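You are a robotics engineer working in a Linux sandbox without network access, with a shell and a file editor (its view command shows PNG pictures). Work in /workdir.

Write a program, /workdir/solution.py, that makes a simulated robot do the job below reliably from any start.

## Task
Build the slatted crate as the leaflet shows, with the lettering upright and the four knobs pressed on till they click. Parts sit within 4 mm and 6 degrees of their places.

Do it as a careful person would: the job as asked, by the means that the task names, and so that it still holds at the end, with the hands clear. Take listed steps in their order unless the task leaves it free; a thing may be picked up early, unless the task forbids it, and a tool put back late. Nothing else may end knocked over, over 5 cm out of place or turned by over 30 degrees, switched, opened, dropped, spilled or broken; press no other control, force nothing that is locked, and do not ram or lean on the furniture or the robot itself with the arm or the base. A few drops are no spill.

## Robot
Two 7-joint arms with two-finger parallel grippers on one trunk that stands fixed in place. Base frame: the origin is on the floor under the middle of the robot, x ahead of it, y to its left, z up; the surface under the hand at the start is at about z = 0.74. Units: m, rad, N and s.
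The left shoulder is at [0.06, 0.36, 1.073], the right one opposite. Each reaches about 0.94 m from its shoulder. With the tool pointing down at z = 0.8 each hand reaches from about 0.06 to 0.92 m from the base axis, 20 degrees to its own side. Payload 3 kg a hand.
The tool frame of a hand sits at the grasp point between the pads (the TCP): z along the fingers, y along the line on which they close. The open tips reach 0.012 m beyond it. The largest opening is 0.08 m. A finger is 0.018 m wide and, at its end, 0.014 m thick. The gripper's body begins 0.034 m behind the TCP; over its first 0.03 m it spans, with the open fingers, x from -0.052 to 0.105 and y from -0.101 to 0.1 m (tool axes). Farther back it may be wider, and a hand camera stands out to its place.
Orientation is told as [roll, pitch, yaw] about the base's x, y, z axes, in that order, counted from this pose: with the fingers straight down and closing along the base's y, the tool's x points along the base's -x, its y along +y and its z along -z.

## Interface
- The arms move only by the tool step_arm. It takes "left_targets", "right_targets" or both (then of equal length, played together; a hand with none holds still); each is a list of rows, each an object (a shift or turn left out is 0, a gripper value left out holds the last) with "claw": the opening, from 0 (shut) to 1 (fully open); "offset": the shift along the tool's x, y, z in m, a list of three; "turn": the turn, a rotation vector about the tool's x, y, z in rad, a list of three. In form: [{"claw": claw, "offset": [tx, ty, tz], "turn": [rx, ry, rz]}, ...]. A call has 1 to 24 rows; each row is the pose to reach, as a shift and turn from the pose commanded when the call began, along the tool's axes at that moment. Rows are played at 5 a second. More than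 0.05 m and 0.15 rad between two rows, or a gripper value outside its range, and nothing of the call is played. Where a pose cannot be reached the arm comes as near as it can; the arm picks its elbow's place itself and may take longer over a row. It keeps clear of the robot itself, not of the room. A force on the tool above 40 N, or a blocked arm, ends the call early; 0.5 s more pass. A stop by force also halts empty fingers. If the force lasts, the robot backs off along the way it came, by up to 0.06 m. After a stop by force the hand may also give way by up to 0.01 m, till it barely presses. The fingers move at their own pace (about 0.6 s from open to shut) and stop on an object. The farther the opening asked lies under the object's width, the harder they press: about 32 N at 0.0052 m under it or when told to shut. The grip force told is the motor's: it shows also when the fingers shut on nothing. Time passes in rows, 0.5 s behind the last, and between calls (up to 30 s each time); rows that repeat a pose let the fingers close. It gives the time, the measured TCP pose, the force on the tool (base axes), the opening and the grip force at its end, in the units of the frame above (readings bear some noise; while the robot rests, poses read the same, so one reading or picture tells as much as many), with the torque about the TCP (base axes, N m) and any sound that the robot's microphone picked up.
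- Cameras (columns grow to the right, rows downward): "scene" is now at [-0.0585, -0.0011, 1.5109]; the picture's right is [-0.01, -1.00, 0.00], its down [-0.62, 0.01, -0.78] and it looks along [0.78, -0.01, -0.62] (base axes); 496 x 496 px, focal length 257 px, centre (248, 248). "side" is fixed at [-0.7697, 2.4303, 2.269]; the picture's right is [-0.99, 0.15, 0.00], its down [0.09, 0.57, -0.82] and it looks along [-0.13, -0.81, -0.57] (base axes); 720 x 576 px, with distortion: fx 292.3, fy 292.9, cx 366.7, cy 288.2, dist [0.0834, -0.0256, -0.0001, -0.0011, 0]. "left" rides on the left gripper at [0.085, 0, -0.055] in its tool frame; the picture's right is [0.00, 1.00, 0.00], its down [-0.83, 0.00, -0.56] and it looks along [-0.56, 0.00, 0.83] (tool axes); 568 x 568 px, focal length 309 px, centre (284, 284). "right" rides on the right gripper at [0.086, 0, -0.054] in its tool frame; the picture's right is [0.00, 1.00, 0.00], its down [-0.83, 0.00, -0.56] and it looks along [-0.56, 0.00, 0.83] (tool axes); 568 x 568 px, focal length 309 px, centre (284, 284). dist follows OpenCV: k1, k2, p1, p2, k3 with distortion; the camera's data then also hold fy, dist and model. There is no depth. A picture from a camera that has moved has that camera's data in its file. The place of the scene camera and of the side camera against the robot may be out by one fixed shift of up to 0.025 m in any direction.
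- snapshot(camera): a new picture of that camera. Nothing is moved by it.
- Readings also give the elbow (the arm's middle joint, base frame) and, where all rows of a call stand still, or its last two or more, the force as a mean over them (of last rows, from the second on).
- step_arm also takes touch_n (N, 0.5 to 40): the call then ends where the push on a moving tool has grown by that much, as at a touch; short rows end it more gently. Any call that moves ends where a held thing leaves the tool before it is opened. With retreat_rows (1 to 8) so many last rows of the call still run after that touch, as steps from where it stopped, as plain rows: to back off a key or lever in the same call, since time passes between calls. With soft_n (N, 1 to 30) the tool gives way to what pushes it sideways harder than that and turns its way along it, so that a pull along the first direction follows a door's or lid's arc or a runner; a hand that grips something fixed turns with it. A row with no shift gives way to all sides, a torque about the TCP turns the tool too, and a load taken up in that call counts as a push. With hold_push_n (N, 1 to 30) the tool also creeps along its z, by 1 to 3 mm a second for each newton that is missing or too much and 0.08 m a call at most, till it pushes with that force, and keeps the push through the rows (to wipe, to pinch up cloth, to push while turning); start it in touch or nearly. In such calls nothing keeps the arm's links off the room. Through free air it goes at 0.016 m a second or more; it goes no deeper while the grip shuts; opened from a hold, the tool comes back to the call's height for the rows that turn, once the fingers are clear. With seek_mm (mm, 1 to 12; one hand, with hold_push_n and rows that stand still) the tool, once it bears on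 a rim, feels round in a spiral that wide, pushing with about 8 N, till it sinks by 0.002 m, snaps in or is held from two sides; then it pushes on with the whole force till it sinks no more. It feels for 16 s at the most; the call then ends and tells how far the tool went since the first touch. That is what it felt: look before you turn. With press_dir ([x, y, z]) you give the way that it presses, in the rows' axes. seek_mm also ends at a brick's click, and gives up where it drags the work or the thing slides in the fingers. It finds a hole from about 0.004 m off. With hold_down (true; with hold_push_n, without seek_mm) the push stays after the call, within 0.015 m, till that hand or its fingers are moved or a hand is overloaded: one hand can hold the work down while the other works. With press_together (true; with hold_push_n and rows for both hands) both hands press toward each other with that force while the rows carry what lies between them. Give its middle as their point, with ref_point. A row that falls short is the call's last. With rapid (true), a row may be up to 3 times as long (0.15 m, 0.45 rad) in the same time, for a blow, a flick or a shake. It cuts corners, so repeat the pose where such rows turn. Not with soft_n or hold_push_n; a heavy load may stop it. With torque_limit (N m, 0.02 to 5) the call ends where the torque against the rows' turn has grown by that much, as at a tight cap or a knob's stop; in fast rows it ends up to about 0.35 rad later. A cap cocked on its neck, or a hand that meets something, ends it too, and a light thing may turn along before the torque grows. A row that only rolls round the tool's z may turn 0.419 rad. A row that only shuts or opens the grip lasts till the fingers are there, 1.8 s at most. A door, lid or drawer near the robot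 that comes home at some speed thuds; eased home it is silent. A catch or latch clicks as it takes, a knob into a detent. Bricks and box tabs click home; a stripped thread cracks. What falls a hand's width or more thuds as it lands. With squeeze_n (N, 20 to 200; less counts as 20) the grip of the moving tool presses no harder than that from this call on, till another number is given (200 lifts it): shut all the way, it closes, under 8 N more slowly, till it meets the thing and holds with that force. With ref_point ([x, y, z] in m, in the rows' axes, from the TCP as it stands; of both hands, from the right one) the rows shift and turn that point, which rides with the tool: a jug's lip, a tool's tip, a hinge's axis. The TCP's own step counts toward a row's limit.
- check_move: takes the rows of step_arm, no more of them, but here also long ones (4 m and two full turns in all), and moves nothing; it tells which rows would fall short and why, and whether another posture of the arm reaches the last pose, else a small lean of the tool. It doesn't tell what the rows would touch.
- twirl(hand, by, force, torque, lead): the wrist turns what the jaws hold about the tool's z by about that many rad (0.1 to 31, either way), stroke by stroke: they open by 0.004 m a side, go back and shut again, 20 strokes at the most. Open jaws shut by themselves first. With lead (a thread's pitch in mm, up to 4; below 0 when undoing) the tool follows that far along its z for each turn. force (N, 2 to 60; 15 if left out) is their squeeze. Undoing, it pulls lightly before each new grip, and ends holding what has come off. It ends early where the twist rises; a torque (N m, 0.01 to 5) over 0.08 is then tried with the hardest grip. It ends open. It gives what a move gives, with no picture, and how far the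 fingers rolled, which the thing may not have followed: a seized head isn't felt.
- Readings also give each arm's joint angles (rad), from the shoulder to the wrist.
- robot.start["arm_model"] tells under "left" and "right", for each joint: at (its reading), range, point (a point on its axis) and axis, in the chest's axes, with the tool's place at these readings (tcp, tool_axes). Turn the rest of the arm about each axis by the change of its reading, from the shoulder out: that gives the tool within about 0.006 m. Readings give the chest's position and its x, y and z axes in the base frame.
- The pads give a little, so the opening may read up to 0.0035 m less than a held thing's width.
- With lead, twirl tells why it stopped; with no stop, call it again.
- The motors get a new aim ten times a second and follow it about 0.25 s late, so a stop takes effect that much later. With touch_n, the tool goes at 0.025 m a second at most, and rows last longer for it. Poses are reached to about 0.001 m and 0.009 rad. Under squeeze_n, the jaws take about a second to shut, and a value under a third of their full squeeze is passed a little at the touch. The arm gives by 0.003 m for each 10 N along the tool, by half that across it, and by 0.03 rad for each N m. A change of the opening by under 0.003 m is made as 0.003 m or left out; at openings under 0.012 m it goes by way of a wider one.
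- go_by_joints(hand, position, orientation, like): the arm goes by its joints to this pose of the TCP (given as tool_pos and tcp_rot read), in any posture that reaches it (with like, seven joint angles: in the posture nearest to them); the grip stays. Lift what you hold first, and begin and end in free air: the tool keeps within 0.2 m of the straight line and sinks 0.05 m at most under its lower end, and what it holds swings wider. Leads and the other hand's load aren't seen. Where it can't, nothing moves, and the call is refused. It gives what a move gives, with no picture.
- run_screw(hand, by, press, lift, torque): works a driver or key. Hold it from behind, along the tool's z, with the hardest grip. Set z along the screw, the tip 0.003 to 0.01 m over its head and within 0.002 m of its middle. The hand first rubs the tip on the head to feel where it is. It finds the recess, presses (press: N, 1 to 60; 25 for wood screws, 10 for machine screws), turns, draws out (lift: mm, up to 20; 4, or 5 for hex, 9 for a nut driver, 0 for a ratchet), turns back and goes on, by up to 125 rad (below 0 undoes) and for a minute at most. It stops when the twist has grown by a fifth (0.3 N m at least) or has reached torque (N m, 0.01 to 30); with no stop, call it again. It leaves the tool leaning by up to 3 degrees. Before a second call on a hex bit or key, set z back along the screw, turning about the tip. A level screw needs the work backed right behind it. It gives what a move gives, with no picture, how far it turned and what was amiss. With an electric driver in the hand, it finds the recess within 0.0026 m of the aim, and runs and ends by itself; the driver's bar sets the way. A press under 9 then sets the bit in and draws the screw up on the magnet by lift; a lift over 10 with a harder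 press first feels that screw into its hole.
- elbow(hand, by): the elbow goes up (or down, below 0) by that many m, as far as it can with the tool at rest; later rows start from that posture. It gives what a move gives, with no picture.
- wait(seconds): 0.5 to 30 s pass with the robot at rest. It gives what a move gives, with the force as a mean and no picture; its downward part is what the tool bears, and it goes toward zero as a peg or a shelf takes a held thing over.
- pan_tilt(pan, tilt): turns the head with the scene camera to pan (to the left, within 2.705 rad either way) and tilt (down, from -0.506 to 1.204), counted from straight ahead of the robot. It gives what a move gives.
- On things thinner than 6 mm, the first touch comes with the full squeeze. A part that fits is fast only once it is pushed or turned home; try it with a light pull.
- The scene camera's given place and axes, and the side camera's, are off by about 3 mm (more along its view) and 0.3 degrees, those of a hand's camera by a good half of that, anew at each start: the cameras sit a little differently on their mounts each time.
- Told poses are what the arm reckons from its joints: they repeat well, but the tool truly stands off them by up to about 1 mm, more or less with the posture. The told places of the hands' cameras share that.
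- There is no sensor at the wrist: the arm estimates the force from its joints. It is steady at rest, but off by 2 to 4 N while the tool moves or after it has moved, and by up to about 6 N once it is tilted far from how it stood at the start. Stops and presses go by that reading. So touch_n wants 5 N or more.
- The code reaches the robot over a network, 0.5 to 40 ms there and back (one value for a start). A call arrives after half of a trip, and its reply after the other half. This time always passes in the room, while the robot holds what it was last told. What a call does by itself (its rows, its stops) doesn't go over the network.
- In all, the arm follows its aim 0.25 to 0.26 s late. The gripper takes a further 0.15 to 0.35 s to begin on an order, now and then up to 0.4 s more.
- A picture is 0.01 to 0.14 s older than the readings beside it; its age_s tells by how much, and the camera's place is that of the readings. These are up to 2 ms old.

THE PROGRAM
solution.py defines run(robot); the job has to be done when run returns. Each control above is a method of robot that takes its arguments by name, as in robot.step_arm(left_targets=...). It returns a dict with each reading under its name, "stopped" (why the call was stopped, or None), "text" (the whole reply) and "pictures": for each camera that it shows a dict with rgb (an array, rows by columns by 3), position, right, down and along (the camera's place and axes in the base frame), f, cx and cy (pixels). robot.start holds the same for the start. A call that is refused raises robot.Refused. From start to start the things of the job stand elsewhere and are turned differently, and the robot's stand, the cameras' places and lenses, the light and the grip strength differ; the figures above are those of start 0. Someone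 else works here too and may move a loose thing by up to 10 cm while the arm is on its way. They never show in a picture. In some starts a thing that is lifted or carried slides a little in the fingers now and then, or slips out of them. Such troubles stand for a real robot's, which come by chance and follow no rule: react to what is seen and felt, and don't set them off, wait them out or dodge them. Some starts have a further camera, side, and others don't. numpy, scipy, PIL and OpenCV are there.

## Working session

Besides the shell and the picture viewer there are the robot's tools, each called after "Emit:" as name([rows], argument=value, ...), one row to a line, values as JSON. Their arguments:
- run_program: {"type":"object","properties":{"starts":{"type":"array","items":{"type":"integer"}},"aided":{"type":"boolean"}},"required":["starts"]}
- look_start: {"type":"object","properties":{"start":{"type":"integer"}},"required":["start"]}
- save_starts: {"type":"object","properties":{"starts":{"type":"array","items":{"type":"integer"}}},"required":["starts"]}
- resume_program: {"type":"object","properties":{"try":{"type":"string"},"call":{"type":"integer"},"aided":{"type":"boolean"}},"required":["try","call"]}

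Start 0 reads:
t: 0.0
left_tool_pos: [0.591, 0.3274, 1.0741]
left_tcp_rot: [0.0, 0.0, -0.003]
left_force: [0.0, 0.0, 0.0]
left_wrist_torque: [0.0, 0.0, 0.0]
left_grip_width: 0.08
left_finger_force: 0.0
left_joint angles: [0.051, -0.047, 0.01, 2.117, 0.002, 1.072, 0.058]
left_elbow: [0.1271, 0.3559, 1.393]
right_tool_pos: [0.495, -0.1932, 0.9874]
right_tcp_rot: [0.0, 0.0, -0.002]
right_force: [0.0, 0.0, 0.0]
right_wrist_torque: [0.0, 0.0, 0.0]
right_grip_width: 0.08
right_finger_force: 0.0
right_joint angles: [0.267, -0.127, 0.099, 2.452, 0.017, 0.819, 0.354]
right_elbow: [0.097, -0.341, 1.397]
chest position: [-0.0, 0.0, 1.073]
chest axes: [[1.0, -0.0004, 0.0], [0.0004, 1.0, 0.0], [0.0, 0.0, 1.0]]
head pan, tilt: [-0.01, 0.674]
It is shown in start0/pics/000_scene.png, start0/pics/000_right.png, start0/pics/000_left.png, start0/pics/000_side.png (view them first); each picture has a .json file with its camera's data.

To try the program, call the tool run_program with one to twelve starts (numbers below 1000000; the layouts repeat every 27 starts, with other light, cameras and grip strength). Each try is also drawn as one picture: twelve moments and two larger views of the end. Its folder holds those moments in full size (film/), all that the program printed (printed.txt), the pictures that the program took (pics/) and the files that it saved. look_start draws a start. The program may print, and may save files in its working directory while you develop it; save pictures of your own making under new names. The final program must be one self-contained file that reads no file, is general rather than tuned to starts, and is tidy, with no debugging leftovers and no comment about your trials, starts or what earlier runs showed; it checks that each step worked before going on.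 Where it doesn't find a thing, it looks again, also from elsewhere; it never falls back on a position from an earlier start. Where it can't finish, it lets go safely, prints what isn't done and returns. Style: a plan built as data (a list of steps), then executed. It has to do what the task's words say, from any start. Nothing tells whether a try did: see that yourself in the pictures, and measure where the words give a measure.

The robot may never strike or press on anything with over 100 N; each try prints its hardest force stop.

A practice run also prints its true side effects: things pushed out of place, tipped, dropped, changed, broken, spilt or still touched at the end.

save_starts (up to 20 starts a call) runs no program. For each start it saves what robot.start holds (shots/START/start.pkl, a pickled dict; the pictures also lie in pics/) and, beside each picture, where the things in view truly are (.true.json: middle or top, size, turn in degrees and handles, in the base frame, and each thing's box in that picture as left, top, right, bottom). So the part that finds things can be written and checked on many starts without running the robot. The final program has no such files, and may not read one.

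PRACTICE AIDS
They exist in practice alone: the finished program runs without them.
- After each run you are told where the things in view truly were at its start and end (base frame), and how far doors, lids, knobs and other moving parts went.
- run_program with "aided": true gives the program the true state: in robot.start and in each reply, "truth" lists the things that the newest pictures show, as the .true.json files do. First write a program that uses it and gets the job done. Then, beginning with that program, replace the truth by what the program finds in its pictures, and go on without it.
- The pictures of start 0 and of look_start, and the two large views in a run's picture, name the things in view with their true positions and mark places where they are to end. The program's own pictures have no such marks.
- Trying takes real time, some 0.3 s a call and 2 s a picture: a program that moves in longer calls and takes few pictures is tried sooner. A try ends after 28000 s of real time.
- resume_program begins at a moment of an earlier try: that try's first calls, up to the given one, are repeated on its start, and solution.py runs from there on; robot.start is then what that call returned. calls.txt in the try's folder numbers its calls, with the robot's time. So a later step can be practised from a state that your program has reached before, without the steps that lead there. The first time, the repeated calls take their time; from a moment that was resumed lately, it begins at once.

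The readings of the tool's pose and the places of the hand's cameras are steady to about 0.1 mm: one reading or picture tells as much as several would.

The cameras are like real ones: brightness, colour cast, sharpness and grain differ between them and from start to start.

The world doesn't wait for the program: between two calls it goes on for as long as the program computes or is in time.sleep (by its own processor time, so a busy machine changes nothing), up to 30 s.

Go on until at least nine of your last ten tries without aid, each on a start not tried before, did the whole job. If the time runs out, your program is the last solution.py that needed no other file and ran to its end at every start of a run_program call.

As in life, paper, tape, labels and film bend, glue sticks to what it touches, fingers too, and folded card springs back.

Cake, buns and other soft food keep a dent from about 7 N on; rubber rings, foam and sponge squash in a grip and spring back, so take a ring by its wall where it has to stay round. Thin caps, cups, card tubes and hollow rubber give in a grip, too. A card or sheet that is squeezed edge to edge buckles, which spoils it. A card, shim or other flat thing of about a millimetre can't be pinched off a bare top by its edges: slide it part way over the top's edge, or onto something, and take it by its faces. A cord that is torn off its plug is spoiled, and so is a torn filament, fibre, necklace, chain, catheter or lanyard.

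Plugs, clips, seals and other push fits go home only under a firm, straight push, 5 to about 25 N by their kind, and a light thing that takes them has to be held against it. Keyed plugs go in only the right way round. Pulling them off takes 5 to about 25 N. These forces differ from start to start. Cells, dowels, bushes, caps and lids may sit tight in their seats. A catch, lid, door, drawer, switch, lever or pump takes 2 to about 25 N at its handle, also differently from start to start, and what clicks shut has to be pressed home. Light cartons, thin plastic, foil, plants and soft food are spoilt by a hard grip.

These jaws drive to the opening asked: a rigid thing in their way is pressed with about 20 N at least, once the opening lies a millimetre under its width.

```bash
cd /workdir; ls -laR . | head -50; cat start0/pics/*.json; nproc; free -g; python3 -c "import cv2, scipy, numpy; print(cv2.__version__, scipy.__version__, numpy.__version__)"; pip list 2>/dev/null
```

```text
.:
total 16
drwxr-xr-x  4 agent agent 4096 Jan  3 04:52 .
drwxr-xr-x 22 root  root  4096 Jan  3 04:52 ..
drwxr-xr-x  2 agent agent 4096 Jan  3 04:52 pics
drwxr-xr-x  3 agent agent 4096 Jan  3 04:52 start0

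./pics:
total 8
drwxr-xr-x 2 agent agent 4096 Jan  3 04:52 .
drwxr-xr-x 4 agent agent 4096 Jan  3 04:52 ..

./start0:
total 12
drwxr-xr-x 3 agent agent 4096 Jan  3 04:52 .
drwxr-xr-x 4 agent agent 4096 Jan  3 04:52 ..
drwxr-xr-x 2 agent agent 4096 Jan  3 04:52 pics

./start0/pics:
total 1812
drwxr-xr-x 2 agent agent   4096 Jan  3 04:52 .
drwxr-xr-x 3 agent agent   4096 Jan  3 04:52 ..
-rw-r--r-- 1 agent agent    192 Jan  1  1970 000_left.json
-rw-r--r-- 1 agent agent 453935 Jan  1  1970 000_left.png
-rw-r--r-- 1 agent agent    195 Jan  1  1970 000_right.json
-rw-r--r-- 1 agent agent 424626 Jan  1  1970 000_right.png
-rw-r--r-- 1 agent agent    200 Jan  1  1970 000_scene.json
-rw-r--r-- 1 agent agent 322543 Jan  1  1970 000_scene.png
-rw-r--r-- 1 agent agent    278 Jan  1  1970 000_side.json
-rw-r--r-- 1 agent agent 623188 Jan  1  1970 000_side.png
{"position": [0.5064, 0.3272, 1.1282], "right": [0.0023, 1.0, 0.0], "down": [0.8271, -0.002, 0.5621], "along": [0.5622, -0.0013, -0.8271], "f": 309.4, "cx": 284.0, "cy": 284.0, "age_s": 0.047}{"position": [0.4094, -0.1928, 1.0427], "right": [-0.0, 1.0, -0.0002], "down": [0.8274, 0.0002, 0.5616], "along": [0.5616, -0.0001, -0.8274], "f": 309.4, "cx": 284.0, "cy": 284.0, "age_s": 0.034}{"position": [-0.0585, -0.0011, 1.5109], "right": [-0.0113, -0.9999, 0.0], "down": [-0.6233, 0.007, -0.7819], "along": [0.7819, -0.0088, -0.6234], "f": 256.6, "cx": 248.0, "cy": 248.0, "age_s": 0.036}{"position": [-0.7697, 2.4303, 2.269], "right": [-0.9879, 0.1549, 0.0], "down": [0.0888, 0.5666, -0.8192], "along": [-0.1269, -0.8093, -0.5735], "f": 292.3, "cx": 366.7, "cy": 288.2, "fy": 292.9, "dist": [0.0834, -0.0256, -0.0001, -0.0011, 0], "model": "radial", "age_s": 0.064}2
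               total        used        free      shared  buff/cache   available
Mem:               3           0           3           0           0           3
Swap:              0           0           0
4.12.0 1.16.1 2.3.5
```

View /workdir/start0/pics/000_scene.png

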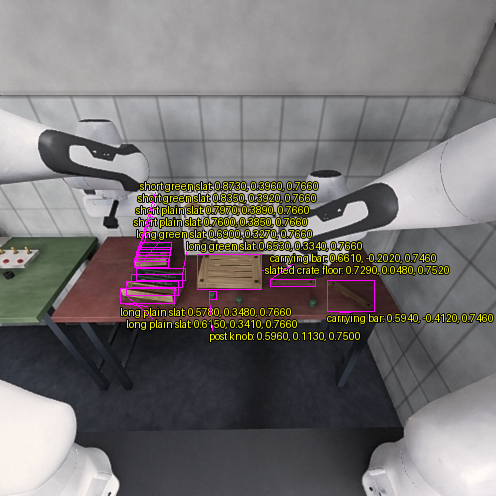

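View /workdir/start0/pics/000_right.png

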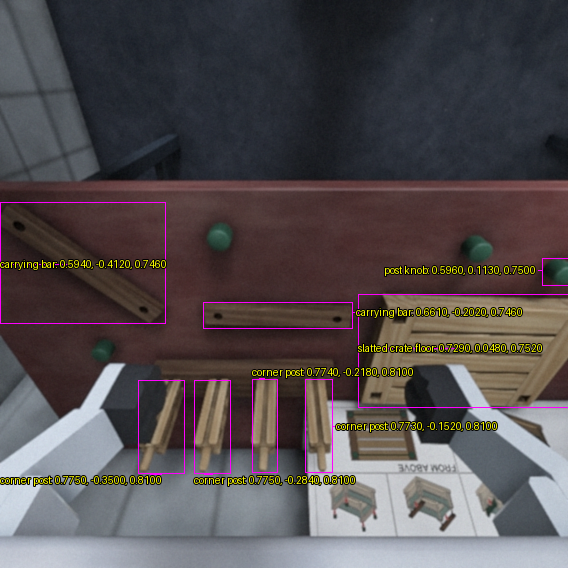

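View /workdir/start0/pics/000_left.png

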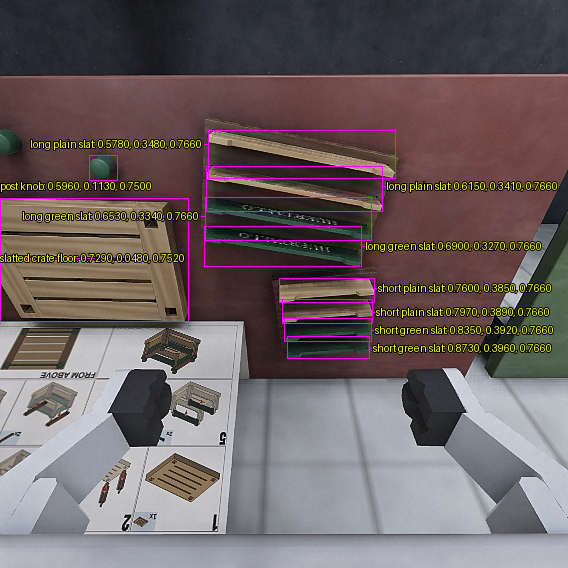

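View /workdir/start0/pics/000_side.png

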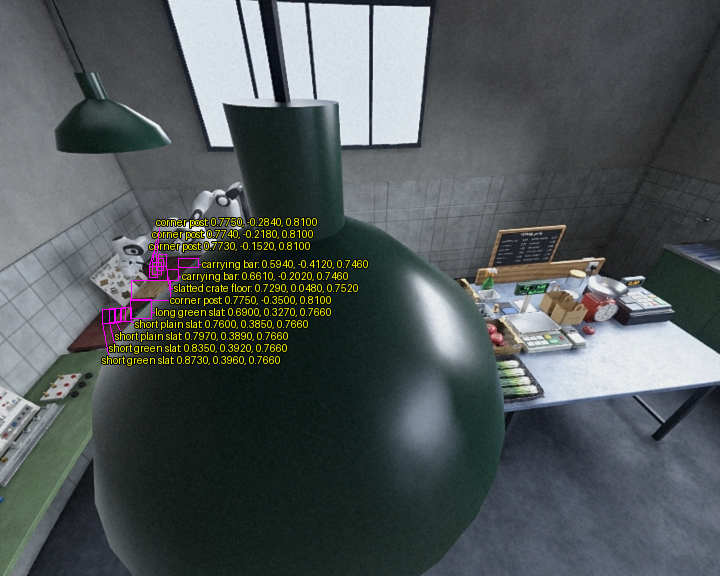

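Emit:
save_starts(starts=[0,1,2,3,4,5,6,7,8,9,10,11,12,13,14,15,16,17,18,19])

```text
shots/0: start.pkl, pics/000_scene.true.json, pics/000_right.true.json, pics/000_left.true.json, pics/000_side.true.json
shots/1: start.pkl, pics/000_scene.true.json, pics/000_right.true.json, pics/000_left.true.json, pics/000_side.true.json
shots/2: start.pkl, pics/000_scene.true.json, pics/000_right.true.json, pics/000_left.true.json, pics/000_side.true.json
shots/3: start.pkl, pics/000_scene.true.json, pics/000_right.true.json, pics/000_left.true.json, pics/000_side.true.json
shots/4: start.pkl, pics/000_scene.true.json, pics/000_right.true.json, pics/000_left.true.json, pics/000_side.true.json
shots/5: start.pkl, pics/000_scene.true.json, pics/000_right.true.json, pics/000_left.true.json, pics/000_side.true.json
shots/6: start.pkl, pics/000_scene.true.json, pics/000_right.true.json, pics/000_left.true.json, pics/000_side.true.json
shots/7: start.pkl, pics/000_scene.true.json, pics/000_right.true.json, pics/000_left.true.json, pics/000_side.true.json
shots/8: start.pkl, pics/000_scene.true.json, pics/000_right.true.json, pics/000_left.true.json, pics/000_side.true.json
shots/9: start.pkl, pics/000_scene.true.json, pics/000_right.true.json, pics/000_left.true.json, pics/000_side.true.json
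shots/10: start.pkl, pics/000_scene.true.json, pics/000_right.true.json, pics/000_left.true.json, pics/000_side.true.json
shots/11: start.pkl, pics/000_scene.true.json, pics/000_right.true.json, pics/000_left.true.json, pics/000_side.true.json
shots/12: start.pkl, pics/000_scene.true.json, pics/000_right.true.json, pics/000_left.true.json, pics/000_side.true.json
shots/13: start.pkl, pics/000_scene.true.json, pics/000_right.true.json, pics/000_left.true.json, pics/000_side.true.json
shots/14: start.pkl, pics/000_scene.true.json, pics/000_right.true.json, pics/000_left.true.json, pics/000_side.true.json
shots/15: start.pkl, pics/000_scene.true.json, pics/000_right.true.json, pics/000_left.true.json, pics/000_side.true.json
shots/16: start.pkl, pics/000_scene.true.json, pics/000_right.true.json, pics/000_left.true.json, pics/000_side.true.json
shots/17: start.pkl, pics/000_scene.true.json, pics/000_right.true.json, pics/000_left.true.json, pics/000_side.true.json
shots/18: start.pkl, pics/000_scene.true.json, pics/000_right.true.json, pics/000_left.true.json, pics/000_side.true.json
shots/19: start.pkl, pics/000_scene.true.json, pics/000_right.true.json, pics/000_left.true.json, pics/000_side.true.json
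```

Emit:
save_starts(starts=[20,21,22,23,24,25,26,27,28,54])

```text
shots/20: start.pkl, pics/000_scene.true.json, pics/000_right.true.json, pics/000_left.true.json, pics/000_side.true.json
shots/21: start.pkl, pics/000_scene.true.json, pics/000_right.true.json, pics/000_left.true.json, pics/000_side.true.json
shots/22: start.pkl, pics/000_scene.true.json, pics/000_right.true.json, pics/000_left.true.json, pics/000_side.true.json
shots/23: start.pkl, pics/000_scene.true.json, pics/000_right.true.json, pics/000_left.true.json, pics/000_side.true.json
shots/24: start.pkl, pics/000_scene.true.json, pics/000_right.true.json, pics/000_left.true.json, pics/000_side.true.json
shots/25: start.pkl, pics/000_scene.true.json, pics/000_right.true.json, pics/000_left.true.json, pics/000_side.true.json
shots/26: start.pkl, pics/000_scene.true.json, pics/000_right.true.json, pics/000_left.true.json, pics/000_side.true.json
shots/27: start.pkl, pics/000_scene.true.json, pics/000_right.true.json, pics/000_left.true.json, pics/000_side.true.json
shots/28: start.pkl, pics/000_scene.true.json, pics/000_right.true.json, pics/000_left.true.json, pics/000_side.true.json
shots/54: start.pkl, pics/000_scene.true.json, pics/000_right.true.json, pics/000_left.true.json, pics/000_side.true.json
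```

```bash
cd /workdir; ls shots/0 shots/0/pics; cat shots/0/pics/000_right.true.json; echo; cat shots/0/pics/000_left.true.json; echo; python3 -c "
import pickle
d=pickle.load(open('shots/0/start.pkl','rb'))
for k,v in d.items():
    if k!='pictures': print(k,':',v)
print({k:{a:(b if a!='rgb' else b.shape) for a,b in v.items()} for k,v in d['pictures'].items()})
"
```

```text
shots/0:
pics
start.pkl

shots/0/pics:
000_left.json
000_left.png
000_left.true.json
000_right.json
000_right.png
000_right.true.json
000_scene.json
000_scene.png
000_scene.true.json
000_side.json
000_side.png
000_side.true.json
{"time_s": 0.0, "things": [{"name": "slatted crate floor", "centre": [0.729, 0.048, 0.752], "size": [0.252, 0.182, 0.024], "yaw": -92.0, "tilt": 0, "foot_top_z": [0.74, 0.764], "box": [358, 294, 568, 407]}, {"name": "corner post", "centre": [0.773, -0.152, 0.81], "size": [0.026, 0.026, 0.134], "yaw": -89.0, "tilt": 0, "foot_top_z": [0.743, 0.877], "box": [305, 379, 332, 472]}, {"name": "corner post", "centre": [0.774, -0.218, 0.81], "size": [0.026, 0.026, 0.134], "yaw": -89.0, "tilt": 0, "foot_top_z": [0.743, 0.877], "box": [252, 379, 277, 472]}, {"name": "corner post", "centre": [0.775, -0.284, 0.81], "size": [0.026, 0.026, 0.134], "yaw": -89.0, "tilt": 0, "foot_top_z": [0.743, 0.877], "box": [194, 380, 230, 473]}, {"name": "corner post", "centre": [0.775, -0.35, 0.81], "size": [0.026, 0.026, 0.134], "yaw": -89.0, "tilt": 0, "foot_top_z": [0.743, 0.877], "box": [138, 380, 184, 473]}, {"name": "long plain slat", "centre": [0.578, 0.348, 0.766], "size": [0.2, 0.006, 0.044], "yaw": -101.0, "tilt": 0, "foot_top_z": [0.744, 0.788]}, {"name": "long plain slat", "centre": [0.615, 0.341, 0.766], "size": [0.2, 0.006, 0.044], "yaw": -101.0, "tilt": 0, "foot_top_z": [0.744, 0.788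]}, {"name": "long green slat", "centre": [0.653, 0.334, 0.766], "size": [0.2, 0.006, 0.044], "yaw": -101.0, "tilt": 0, "foot_top_z": [0.744, 0.788]}, {"name": "long green slat", "centre": [0.69, 0.327, 0.766], "size": [0.2, 0.006, 0.044], "yaw": -101.0, "tilt": 0, "foot_top_z": [0.744, 0.788]}, {"name": "short plain slat", "centre": [0.76, 0.385, 0.766], "size": [0.13, 0.006, 0.044], "yaw": -85.0, "tilt": 0, "foot_top_z": [0.744, 0.788]}, {"name": "short plain slat", "centre": [0.797, 0.389, 0.766], "size": [0.13, 0.006, 0.044], "yaw": -85.0, "tilt": 0, "foot_top_z": [0.744, 0.788]}, {"name": "short green slat", "centre": [0.835, 0.392, 0.766], "size": [0.13, 0.006, 0.044], "yaw": -85.0, "tilt": 0, "foot_top_z": [0.744, 0.788]}, {"name": "short green slat", "centre": [0.873, 0.396, 0.766], "size": [0.13, 0.006, 0.044], "yaw": -85.0, "tilt": 0, "foot_top_z": [0.744, 0.788]}, {"name": "carrying bar", "centre": [0.594, -0.412, 0.746], "size": [0.18, 0.026, 0.012], "yaw": 42.0, "tilt": 0, "foot_top_z": [0.74, 0.752], "box": [0, 202, 165, 323]}, {"name": "carrying bar", "centre": [0.661, -0.202, 0.746], "size": [0.18, 0.026, 0.012], "yaw": -92.0, "tilt": 0, "foot_top_z": [0.74, 0.752], "box": [203, 302, 352, 328]}, {"name": "post knob", "centre": [0.596, 0.113, 0.75], "size": [0.024, 0.024, 0.021], "yaw": -15.0, "tilt": 0, "foot_top_z": [0.74, 0.761], "box": [542, 258, 568, 285]}]}
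{"time_s": 0.0, "things": [{"name": "slatted crate floor", "centre": [0.729, 0.048, 0.752], "size": [0.252, 0.182, 0.024], "yaw": -92.0, "tilt": 0, "foot_top_z": [0.74, 0.764], "box": [0, 198, 188, 321]}, {"name": "corner post", "centre": [0.773, -0.152, 0.81], "size": [0.026, 0.026, 0.134], "yaw": -89.0, "tilt": 0, "foot_top_z": [0.743, 0.877]}, {"name": "corner post", "centre": [0.774, -0.218, 0.81], "size": [0.026, 0.026, 0.134], "yaw": -89.0, "tilt": 0, "foot_top_z": [0.743, 0.877]}, {"name": "corner post", "centre": [0.775, -0.284, 0.81], "size": [0.026, 0.026, 0.134], "yaw": -89.0, "tilt": 0, "foot_top_z": [0.743, 0.877]}, {"name": "corner post", "centre": [0.775, -0.35, 0.81], "size": [0.026, 0.026, 0.134], "yaw": -89.0, "tilt": 0, "foot_top_z": [0.743, 0.877]}, {"name": "long plain slat", "centre": [0.578, 0.348, 0.766], "size": [0.2, 0.006, 0.044], "yaw": -101.0, "tilt": 0, "foot_top_z": [0.744, 0.788], "box": [208, 130, 395, 178]}, {"name": "long plain slat", "centre": [0.615, 0.341, 0.766], "size": [0.2, 0.006, 0.044], "yaw": -101.0, "tilt": 0, "foot_top_z": [0.744, 0.788], "box": [206, 166, 382, 211]}, {"name": "long green slat", "centre": [0.653, 0.334, 0.766], "size": [0.2, 0.006, 0.044], "yaw": -101.0, "tilt": 0, "foot_top_z": [0.744, 0.788], "box": [205, 197, 371, 240]}, {"name": "long green slat", "centre": [0.69, 0.327, 0.766], "size": [0.2, 0.006, 0.044], "yaw": -101.0, "tilt": 0, "foot_top_z": [0.744, 0.788], "box": [204, 226, 361, 266]}, {"name": "short plain slat", "centre": [0.76, 0.385, 0.766], "size": [0.13, 0.006, 0.044], "yaw": -85.0, "tilt": 0, "foot_top_z": [0.744, 0.788], "box": [279, 278, 374, 302]}, {"name": "short plain slat", "centre": [0.797, 0.389, 0.766], "size": [0.13, 0.006, 0.044], "yaw": -85.0, "tilt": 0, "foot_top_z": [0.744, 0.788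], "box": [282, 299, 372, 323]}, {"name": "short green slat", "centre": [0.835, 0.392, 0.766], "size": [0.13, 0.006, 0.044], "yaw": -85.0, "tilt": 0, "foot_top_z": [0.744, 0.788], "box": [284, 318, 371, 341]}, {"name": "short green slat", "centre": [0.873, 0.396, 0.766], "size": [0.13, 0.006, 0.044], "yaw": -85.0, "tilt": 0, "foot_top_z": [0.744, 0.788], "box": [287, 336, 369, 358]}, {"name": "carrying bar", "centre": [0.594, -0.412, 0.746], "size": [0.18, 0.026, 0.012], "yaw": 42.0, "tilt": 0, "foot_top_z": [0.74, 0.752]}, {"name": "carrying bar", "centre": [0.661, -0.202, 0.746], "size": [0.18, 0.026, 0.012], "yaw": -92.0, "tilt": 0, "foot_top_z": [0.74, 0.752]}, {"name": "post knob", "centre": [0.596, 0.113, 0.75], "size": [0.024, 0.024, 0.021], "yaw": -15.0, "tilt": 0, "foot_top_z": [0.74, 0.761], "box": [89, 155, 117, 180]}]}
stopped : None
text : t: 0.0
left_tool_pos: [0.591, 0.3274, 1.0741]
left_tcp_rot: [0.0, 0.0, -0.003]
left_force: [0.0, 0.0, 0.0]
left_wrist_torque: [0.0, 0.0, 0.0]
left_grip_width: 0.08
left_finger_force: 0.0
left_joint angles: [0.051, -0.047, 0.01, 2.117, 0.002, 1.072, 0.058]
left_elbow: [0.1271, 0.3559, 1.393]
right_tool_pos: [0.495, -0.1932, 0.9874]
right_tcp_rot: [0.0, 0.0, -0.002]
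right_force: [0.0, 0.0, 0.0]
right_wrist_torque: [0.0, 0.0, 0.0]
right_grip_width: 0.08
right_finger_force: 0.0
right_joint angles: [0.267, -0.127, 0.099, 2.452, 0.017, 0.819, 0.354]
right_elbow: [0.097, -0.341, 1.397]
chest position: [-0.0, 0.0, 1.073]
chest axes: [[1.0, -0.0004, 0.0], [0.0004, 1.0, 0.0], [0.0, 0.0, 1.0]]
head pan, tilt: [-0.01, 0.674]
t : 0.0
left_tool_pos : [0.591, 0.3274, 1.0741]
left_tcp_rot : [0.0, 0.0, -0.003]
left_force : [0.0, 0.0, 0.0]
left_wrist_torque : [0.0, 0.0, 0.0]
left_grip_width : 0.08
left_finger_force : 0.0
left_joint angles : [0.051, -0.047, 0.01, 2.117, 0.002, 1.072, 0.058]
left_elbow : [0.1271, 0.3559, 1.393]
right_tool_pos : [0.495, -0.1932, 0.9874]
right_tcp_rot : [0.0, 0.0, -0.002]
right_force : [0.0, 0.0, 0.0]
right_wrist_torque : [0.0, 0.0, 0.0]
right_grip_width : 0.08
right_finger_force : 0.0
right_joint angles : [0.267, -0.127, 0.099, 2.452, 0.017, 0.819, 0.354]
right_elbow : [0.097, -0.341, 1.397]
chest position : [-0.0, 0.0, 1.073]
chest axes : [[1.0, -0.0004, 0.0], [0.0004, 1.0, 0.0], [0.0, 0.0, 1.0]]
head pan, tilt : [-0.01, 0.674]
arm_model : {'left': {'at': [0.05027, -0.0473, 0.01012, 2.11726, 0.00087, 1.07163, 0.05707], 'range': [[-2.86234, 2.86234], [-1.72788, 1.72788], [-2.86234, 2.86234], [0.10472, 3.03687], [-2.86234, 2.86234], [-0.57596, 3.12414], [-3.64774, 2.07694]], 'point': [[0.06, 0.36, 0.0], [0.06, 0.36, 0.0], [0.0451, 0.3608, 0.3156], [0.1273, 0.3558, 0.3196], [0.5033, 0.333, 0.2082], [0.5033, 0.333, 0.2082], [0.5911, 0.3277, 0.1012]], 'axis': [[0.0, 0.0, -1.0], [0.0503, 0.9987, 0.0], [0.0473, -0.0024, -0.9989], [0.0605, 0.9982, 0.0005], [-0.8764, 0.0529, 0.4787], [0.06, 0.9982, -0.0003], [0.0001, 0.0003, 1.0]], 'slides': [False, False, False, False, False, False, False], 'tcp': [0.5911, 0.3277, 0.0012], 'tool_axes':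 [[-1.0, 0.003, 0.0001], [0.003, 1.0, -0.0003], [-0.0001, -0.0003, -1.0]]}, 'right': {'at': [0.26669, -0.12828, 0.09966, 2.45131, 0.0171, 0.81873, 0.3543], 'range': [[-2.86234, 2.86234], [-1.72788, 1.72788], [-2.86234, 2.86234], [0.10472, 3.03687], [-2.86234, 2.86234], [-0.57596, 3.12414], [-3.64774, 2.07694]], 'point': [[0.06, -0.36, 0.0], [0.06, -0.36, 0.0], [0.021, -0.3706, 0.3134], [0.0974, -0.3413, 0.3239], [0.4127, -0.2234, 0.1215], [0.4127, -0.2234, 0.1215], [0.4952, -0.193, 0.0145]], 'axis': [[0.0, 0.0, 1.0], [-0.2635, 0.9647, 0.0], [-0.1234, -0.0337, 0.9918], [-0.3573, 0.9339, -0.0127], [0.6846, 0.2526, -0.6837], [-0.3464, 0.9381, -0.0002], [-0.0007, -0.0005, -1.0]], 'slides': [False, False, False, False, False, False, False], 'tcp': [0.4951, -0.193, -0.0855], 'tool_axes': [[-1.0, 0.0006, 0.0007], [0.0006, 1.0, -0.0005], [-0.0007, -0.0005, -1.0]]}}
{'scene': {'position': array([-5.8500e-02, -1.1000e-03,  1.5109e+00]), 'right': array([-0.0113, -0.9999,  0.    ]), 'down': array([-0.6233,  0.007 , -0.7819]), 'along': array([ 0.7819, -0.0088, -0.6234]), 'f': 256.6, 'cx': 248.0, 'cy': 248.0, 'age_s': 0.036, 'rgb': (496, 496, 3)}, 'right': {'position': array([ 0.4094, -0.1928,  1.0427]), 'right': array([-0.e+00,  1.e+00, -2.e-04]), 'down': array([8.274e-01, 2.000e-04, 5.616e-01]), 'along': array([ 5.616e-01, -1.000e-04, -8.274e-01]), 'f': 309.4, 'cx': 284.0, 'cy': 284.0, 'age_s': 0.034, 'rgb': (568, 568, 3)}, 'left': {'position': array([0.5064, 0.3272, 1.1282]), 'right': array([0.0023, 1.    , 0.    ]), 'down': array([ 0.8271, -0.002 ,  0.5621]), 'along': array([ 0.5622, -0.0013, -0.8271]), 'f': 309.4, 'cx': 284.0, 'cy': 284.0, 'age_s': 0.047, 'rgb': (568, 568, 3)}, 'side': {'position': array([-0.7697,  2.4303,  2.269 ]), 'right': array([-0.9879,  0.1549,  0.    ]), 'down':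 array([ 0.0888,  0.5666, -0.8192]), 'along': array([-0.1269, -0.8093, -0.5735]), 'f': 292.3, 'cx': 366.7, 'cy': 288.2, 'fy': 292.9, 'dist': array([ 0.0834, -0.0256, -0.0001, -0.0011,  0.    ]), 'model': 'radial', 'age_s': 0.064, 'rgb': (576, 720, 3)}}
```

```bash
cd /workdir; mkdir -p tmp; cat > mont.py <<'E'
import sys, cv2, numpy as np
def mont(ims, cols, out, size=None):
    if size: ims=[cv2.resize(i,size,interpolation=cv2.INTER_AREA) for i in ims]
    h=max(i.shape[0] for i in ims); w=max(i.shape[1] for i in ims)
    rows=(len(ims)+cols-1)//cols
    M=np.zeros((rows*h,cols*w,3),np.uint8)
    for k,i in enumerate(ims):
        if i.ndim==2: i=np.dstack([i]*3)
        M[k//cols*h:k//cols*h+i.shape[0],k%cols*w:k%cols*w+i.shape[1]]=i
    cv2.imwrite(out,M)
if __name__=='__main__':
    mont([cv2.imread(f) for f in sys.argv[3:]],int(sys.argv[2]),sys.argv[1])
E
python3 -c "
from mont import *
import pickle
ims=[]
for s in range(12):
    d=pickle.load(open(f'shots/{s}/start.pkl','rb'))
    im=d['pictures']['scene']['rgb'][:,:,::-1]
    print(s,im.shape,[(k,v['rgb'].shape,v['f']) for k,v in d['pictures'].items()])
    h,w=im.shape[:2]
    ims.append(cv2.resize(im[int(h*.3):int(h*.75),int(w*.1):int(w*.9)],(660,372),interpolation=cv2.INTER_CUBIC))
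mont(ims,3,'tmp/m.png')
"
```

```text
0 (496, 496, 3) [('scene', (496, 496, 3), 256.6), ('right', (568, 568, 3), 309.4), ('left', (568, 568, 3), 309.4), ('side', (576, 720, 3), 292.3)]
1 (496, 496, 3) [('scene', (496, 496, 3), 252.5), ('right', (568, 568, 3), 309.4), ('left', (568, 568, 3), 309.4), ('side', (576, 720, 3), 292.0)]
2 (496, 496, 3) [('scene', (496, 496, 3), 250.6), ('right', (568, 568, 3), 309.4), ('left', (568, 568, 3), 309.4), ('side', (576, 720, 3), 270.6)]
3 (496, 496, 3) [('scene', (496, 496, 3), 198.9), ('right', (568, 568, 3), 309.4), ('left', (568, 568, 3), 309.4), ('side', (576, 720, 3), 270.2)]
4 (496, 496, 3) [('scene', (496, 496, 3), 191.8), ('right', (568, 568, 3), 309.4), ('left', (568, 568, 3), 309.4), ('side', (576, 720, 3), 364.7)]
5 (496, 496, 3) [('scene', (496, 496, 3), 256.4), ('right', (568, 568, 3), 309.4), ('left', (568, 568, 3), 309.4), ('side', (576, 720, 3), 392.1)]
6 (496, 496, 3) [('scene', (496, 496, 3), 197.8), ('right', (568, 568, 3), 309.4), ('left', (568, 568, 3), 309.4), ('side', (576, 720, 3), 394.2)]
7 (496, 496, 3) [('scene', (496, 496, 3), 227.1), ('right', (568, 568, 3), 309.4), ('left', (568, 568, 3), 309.4), ('side', (576, 720, 3), 386.5)]
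8 (496, 496, 3) [('scene', (496, 496, 3), 246.5), ('right', (568, 568, 3), 309.4), ('left', (568, 568, 3), 309.4), ('side', (576, 720, 3), 339.1)]
9 (496, 496, 3) [('scene', (496, 496, 3), 235.0), ('right', (568, 568, 3), 309.4), ('left', (568, 568, 3), 309.4), ('side', (576, 720, 3), 395.5)]
10 (496, 496, 3) [('scene', (496, 496, 3), 192.3), ('right', (568, 568, 3), 309.4), ('left', (568, 568, 3), 309.4), ('side', (576, 720, 3), 283.0)]
11 (496, 496, 3) [('scene', (496, 496, 3), 196.2), ('right', (568, 568, 3), 309.4), ('left', (568, 568, 3), 309.4), ('side', (576, 720, 3), 395.2)]
```

View /workdir/tmp/m.png

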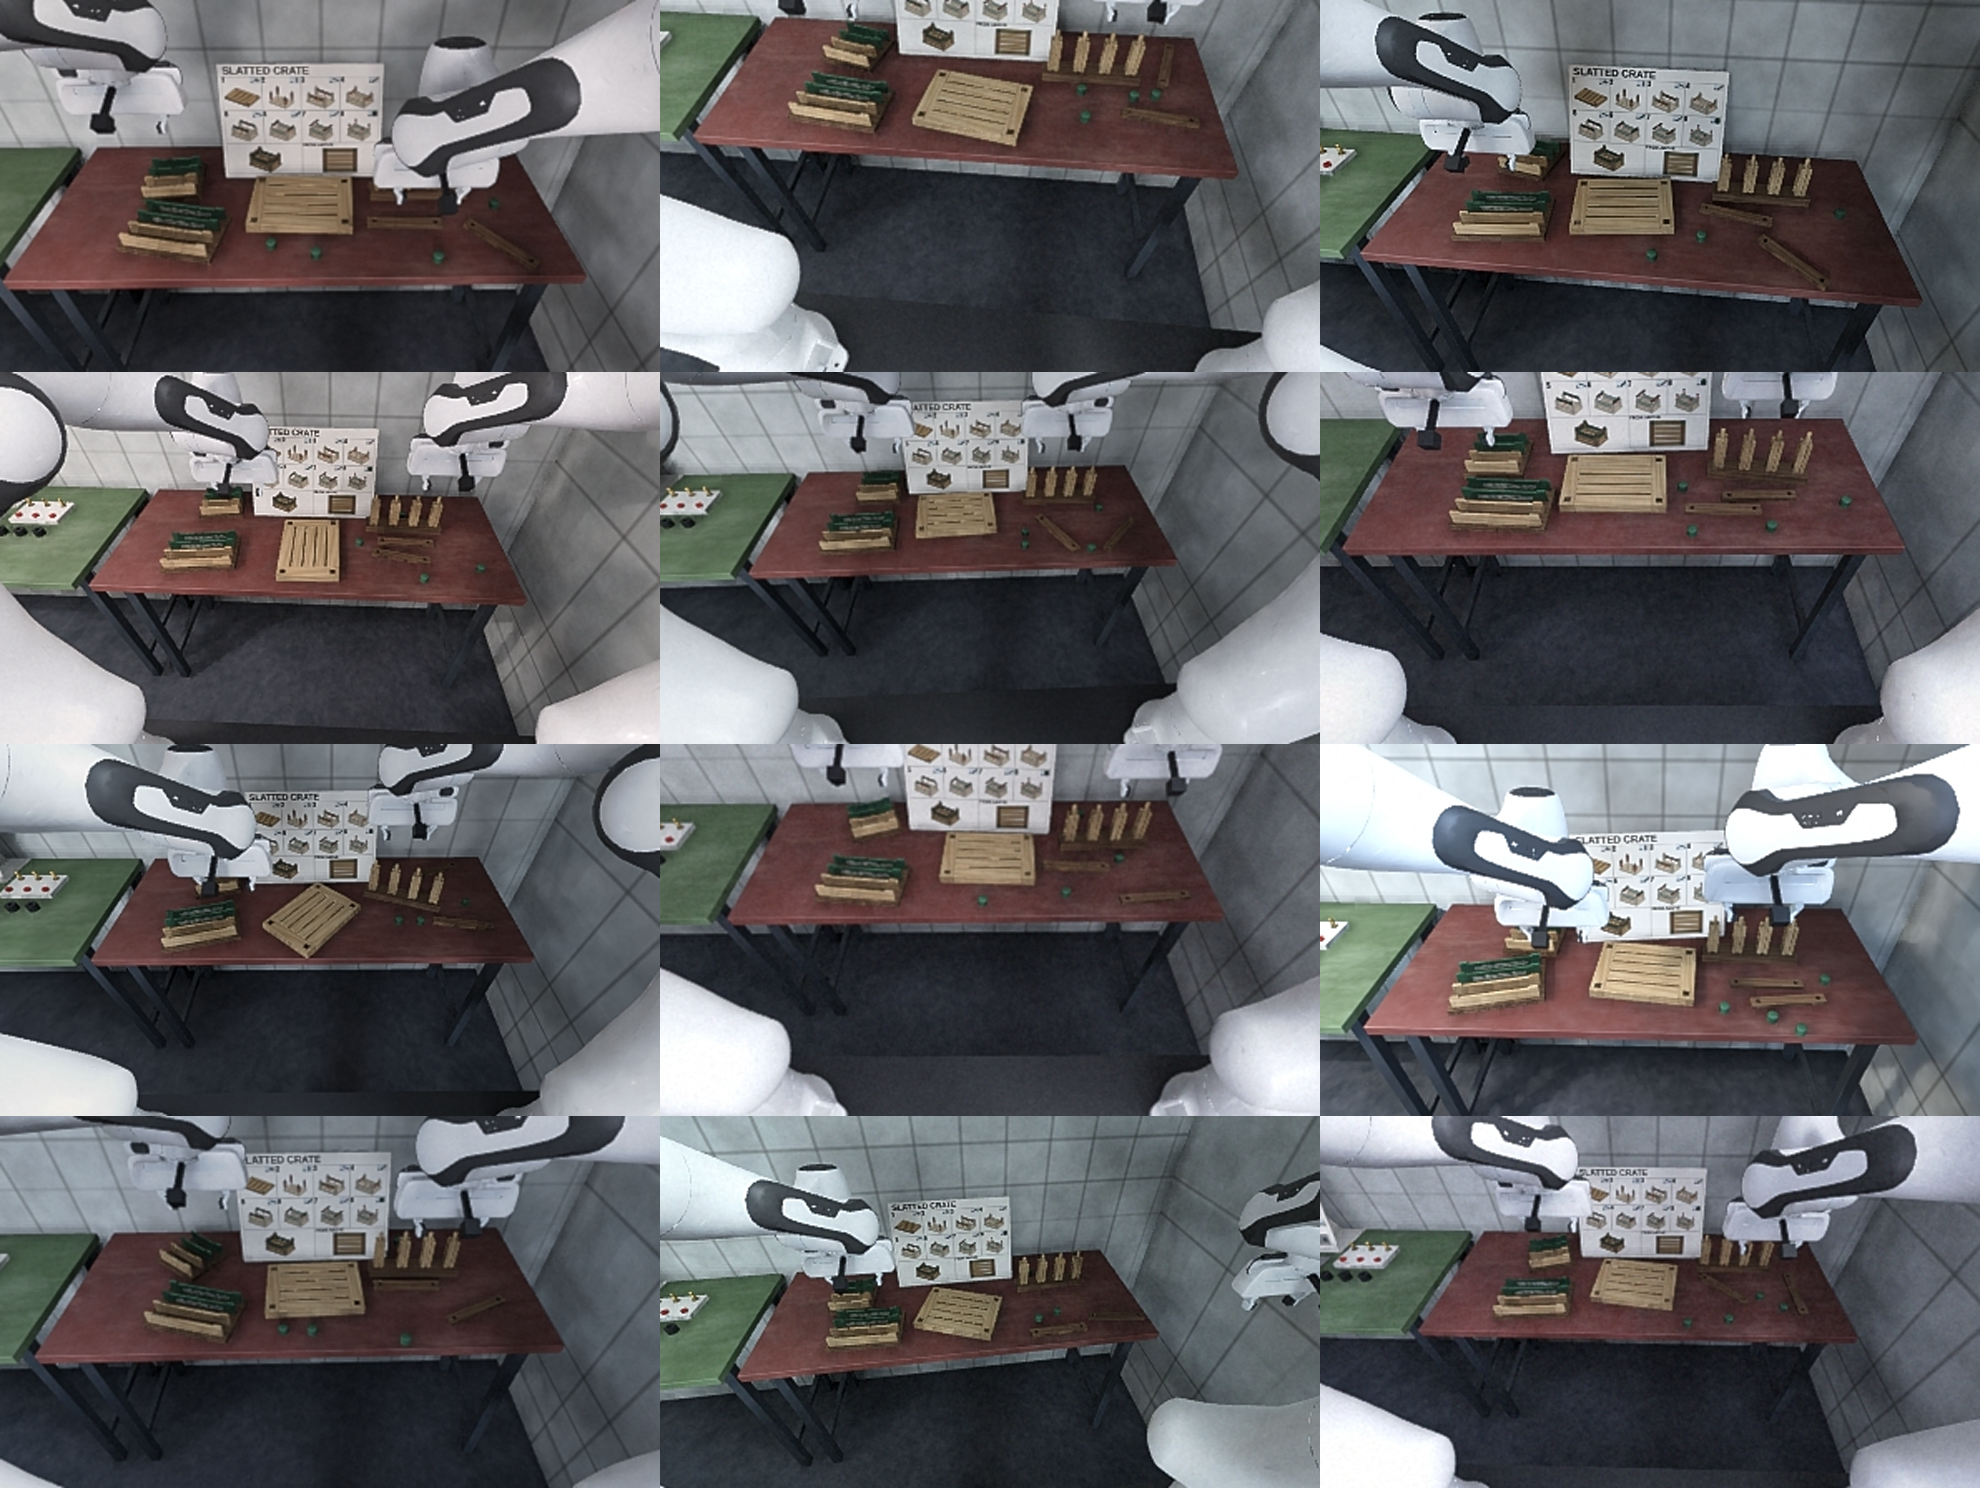

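```bash
cd /workdir; python3 -c "
from mont import *
import pickle, json, glob
ims=[]
for s in list(range(12,29))+[54]:
    d=pickle.load(open(f'shots/{s}/start.pkl','rb'))
    im=d['pictures']['scene']['rgb'][:,:,::-1]
    h,w=im.shape[:2]
    ims.append(cv2.resize(im[int(h*.25):int(h*.65),int(w*.1):int(w*.9)],(660,330),interpolation=cv2.INTER_CUBIC))
mont(ims,3,'tmp/m.png')
for s in list(range(29))+[54]:
    T={}
    for f in glob.glob(f'shots/{s}/pics/*.true.json'):
        for t in json.load(open(f))['things']:
            T[(t['name'],tuple(t['centre']))]=t
    d=pickle.load(open(f'shots/{s}/start.pkl','rb'))
    def g(n): return [t for k,t in T.items() if k[0]==n]
    def f(t): return '(%.2f,%.2f,%d)'%(t['centre'][0],t['centre'][1],t['yaw'])
    print(s,'F',f(g('slatted crate floor')[0]),g('slatted crate floor')[0]['foot_top_z'],'P',''.join(f(t) for t in sorted(g('corner post'),key=lambda t:t['centre'][1])[::3]),'L',f(g('long plain slat')[0]),'S',''.join(f(t) for t in g('short green slat')[-1:]),'B',''.join(f(t) for t in g('carrying bar')),'K',''.join(f(t) for t in g('post knob')), len(T))
    if s==0: sizes={k[0]:t['size'] for k,t in T.items()}
    for k,t in T.items():
        if sizes.get(k[0])!=t['size']: print('   diff',k,t['size'])
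"
```

```text
0 F (0.73,0.05,-92) [0.74, 0.764] P (0.78,-0.35,-89)(0.77,-0.15,-89) L (0.58,0.35,-101) S (0.87,0.40,-85) B (0.59,-0.41,42)(0.66,-0.20,-92) K (0.60,0.11,-15) 16
1 F (0.65,0.12,80) [0.74, 0.764] P (0.80,-0.26,-90)(0.80,-0.07,-90) L (0.57,0.45,-97) S (0.90,0.45,-104) B (0.65,-0.32,84)(0.85,-0.37,165) K (0.73,-0.14,79) 16
2 F (0.72,0.14,-84) [0.74, 0.764] P (0.80,-0.31,-90)(0.80,-0.12,-90) L (0.59,0.42,-85) S (0.94,0.42,-102) B (0.58,-0.27,46)(0.71,-0.15,-102) K (0.56,0.05,-112) 16
3 F (0.67,0.10,-178) [0.74, 0.764] P (0.79,-0.31,-91)(0.80,-0.11,-91) L (0.58,0.43,-84) S (0.94,0.44,-83) B (0.65,-0.19,-101)(0.72,-0.21,-92) K (0.86,-0.22,45) 16
4 F (0.72,0.09,-87) [0.74, 0.764] P (0.80,-0.36,-90)(0.80,-0.17,-90) L (0.58,0.38,-88) S (0.92,0.37,-88) B (0.62,-0.43,-43)(0.63,-0.23,33) K (0.63,-0.13,74) 16
5 F (0.70,0.08,-91) [0.74, 0.764] P (0.74,-0.38,-96)(0.76,-0.18,-96) L (0.57,0.34,-93) S (0.86,0.39,-91) B (0.66,-0.27,-89)(0.62,-0.18,90) K (0.69,-0.09,-88) 16
6 F (0.66,0.06,-40) [0.74, 0.764] P (0.72,-0.33,-109)(0.78,-0.14,-109) L (0.56,0.38,-76) S (0.89,0.40,-77) B (0.90,-0.39,-68)(0.63,-0.40,81) K (0.64,-0.28,-82) 16
7 F (0.71,0.02,-92) [0.74, 0.764] P (0.78,-0.41,-88)(0.77,-0.21,-88) L (0.56,0.35,-96) S (0.93,0.39,-70) B (0.56,-0.41,96)(0.68,-0.23,-93) K (0.58,-0.18,-35) 16
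8 F (0.69,0.04,-96) [0.74, 0.764] P (0.76,-0.34,-92)(0.77,-0.14,-92) L (0.58,0.39,-78) S (0.88,0.35,-93) B (0.66,-0.27,-90)(0.60,-0.31,96) K (0.55,-0.26,107) 16
9 F (0.71,0.03,-88) [0.74, 0.764] P (0.78,-0.35,-91)(0.79,-0.16,-91) L (0.57,0.34,-105) S (0.89,0.35,-127) B (0.62,-0.39,-65)(0.72,-0.23,-92) K (0.57,0.10,58) 16
10 F (0.72,-0.00,-110) [0.74, 0.764] P (0.84,-0.44,-87)(0.83,-0.24,-87) L (0.62,0.29,-91) S (0.90,0.36,-90) B (0.64,-0.52,-98)(0.60,-0.31,-88) K (0.69,-0.33,-61) 16
11 F (0.70,0.06,-97) [0.74, 0.764] P (0.80,-0.36,-90)(0.80,-0.17,-90) L (0.57,0.36,-86) S (0.89,0.39,-74) B (0.69,-0.22,48)(0.67,-0.44,-179) K (0.65,-0.33,-109) 16
12 F (0.67,0.01,-92) [0.74, 0.764] P (0.75,-0.44,-85)(0.73,-0.24,-85) L (0.57,0.34,-101) S (0.92,0.34,-87) B (0.52,-0.27,91)(0.86,-0.38,-96) K (0.64,-0.35,113) 16
13 F (0.71,0.02,-92) [0.74, 0.764] P (0.80,-0.41,-87)(0.79,-0.21,-87) L (0.58,0.35,-96) S (0.93,0.40,-74) B (0.54,0.01,-84)(0.68,-0.24,-109) K (0.58,-0.31,-64) 16
14 F (0.77,0.03,-90) [0.74, 0.764] P (0.84,-0.46,-90)(0.84,-0.26,-90) L (0.61,0.30,-83) S (0.94,0.35,-83) B (0.67,-0.32,91)(0.60,-0.39,-88) K (0.63,-0.14,-145) 16
15 F (0.67,0.09,166) [0.74, 0.764] P (0.80,-0.36,-90)(0.80,-0.17,-90) L (0.58,0.39,-93) S (0.94,0.38,-76) B (0.55,-0.26,-91)(0.73,-0.34,92) K (0.72,-0.07,3) 16
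16 F (0.68,0.03,-8) [0.74, 0.764] P (0.80,-0.41,-90)(0.80,-0.22,-90) L (0.58,0.33,-84) S (0.91,0.34,-75) B (0.67,-0.42,70)(0.62,-0.19,172) K (0.59,-0.12,-169) 16
17 F (0.72,0.03,-86) [0.74, 0.764] P (0.79,-0.35,-92)(0.80,-0.16,-92) L (0.56,0.35,-92) S (0.86,0.41,-88) B (0.60,-0.22,-105)(0.70,-0.25,-74) K (0.68,-0.39,147) 16
18 F (0.67,0.04,97) [0.74, 0.764] P (0.79,-0.36,-87)(0.78,-0.16,-87) L (0.59,0.38,-89) S (0.91,0.36,-90) B (0.66,-0.42,88)(0.88,-0.29,-81) K (0.57,-0.26,61) 16
19 F (0.71,0.12,-86) [0.74, 0.764] P (0.79,-0.30,-91)(0.80,-0.10,-91) L (0.58,0.38,-85) S (0.92,0.41,-102) B (0.62,-0.32,86)(0.89,-0.23,-66) K (0.62,-0.17,147) 16
20 F (0.71,0.02,-89) [0.74, 0.764] P (0.80,-0.36,-90)(0.80,-0.17,-90) L (0.57,0.37,-83) S (0.87,0.37,-76) B (0.66,-0.44,166)(0.71,-0.26,81) K (0.61,-0.25,135) 16
21 F (0.67,0.07,174) [0.74, 0.764] P (0.79,-0.36,-90)(0.79,-0.16,-90) L (0.57,0.40,-91) S (0.88,0.37,-108) B (0.65,-0.25,80)(0.72,-0.26,-95) K (0.55,-0.28,34) 16
22 F (0.71,0.14,7) [0.74, 0.764] P (0.77,-0.35,-89)(0.77,-0.15,-89) L (0.62,0.41,-104) S (0.95,0.36,-91) B (0.71,-0.14,-90)(0.65,-0.27,-92) K (0.77,-0.02,44) 16
23 F (0.69,0.19,-94) [0.74, 0.764] P (0.80,-0.26,-90)(0.80,-0.07,-90) L (0.58,0.48,-82) S (0.94,0.43,-96) B (0.73,-0.23,-95)(0.65,-0.33,97) K (0.67,-0.00,-34) 16
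24 F (0.66,0.05,94) [0.74, 0.764] P (0.80,-0.36,-90)(0.80,-0.17,-90) L (0.58,0.39,-83) S (0.87,0.39,-97) B (0.62,-0.25,-84)(0.94,-0.45,80) K (0.86,-0.21,-27) 16
25 F (0.67,-0.00,-10) [0.74, 0.764] P (0.79,-0.39,-93)(0.80,-0.20,-93) L (0.56,0.33,-81) S (0.88,0.39,-100) B (0.91,-0.30,104)(0.68,-0.24,-77) K (0.63,-0.38,-50) 16
26 F (0.73,-0.02,-89) [0.74, 0.764] P (0.80,-0.41,-90)(0.80,-0.22,-90) L (0.56,0.25,-83) S (0.88,0.36,-74) B (0.69,-0.28,119)(0.57,-0.15,109) K (0.60,-0.45,141) 16
27 F (0.73,0.05,-92) [0.74, 0.764] P (0.78,-0.35,-89)(0.77,-0.15,-89) L (0.58,0.35,-101) S (0.87,0.40,-85) B (0.59,-0.41,42)(0.66,-0.20,-92) K (0.60,0.11,-15) 16
28 F (0.65,0.12,80) [0.74, 0.764] P (0.80,-0.26,-90)(0.80,-0.07,-90) L (0.57,0.45,-97) S (0.90,0.45,-104) B (0.65,-0.32,84)(0.85,-0.37,165) K (0.73,-0.14,79) 16
54 F (0.73,0.05,-92) [0.74, 0.764] P (0.78,-0.35,-89)(0.77,-0.15,-89) L (0.58,0.35,-101) S (0.87,0.40,-85) B (0.59,-0.41,42)(0.66,-0.20,-92) K (0.60,0.11,-15) 16
```

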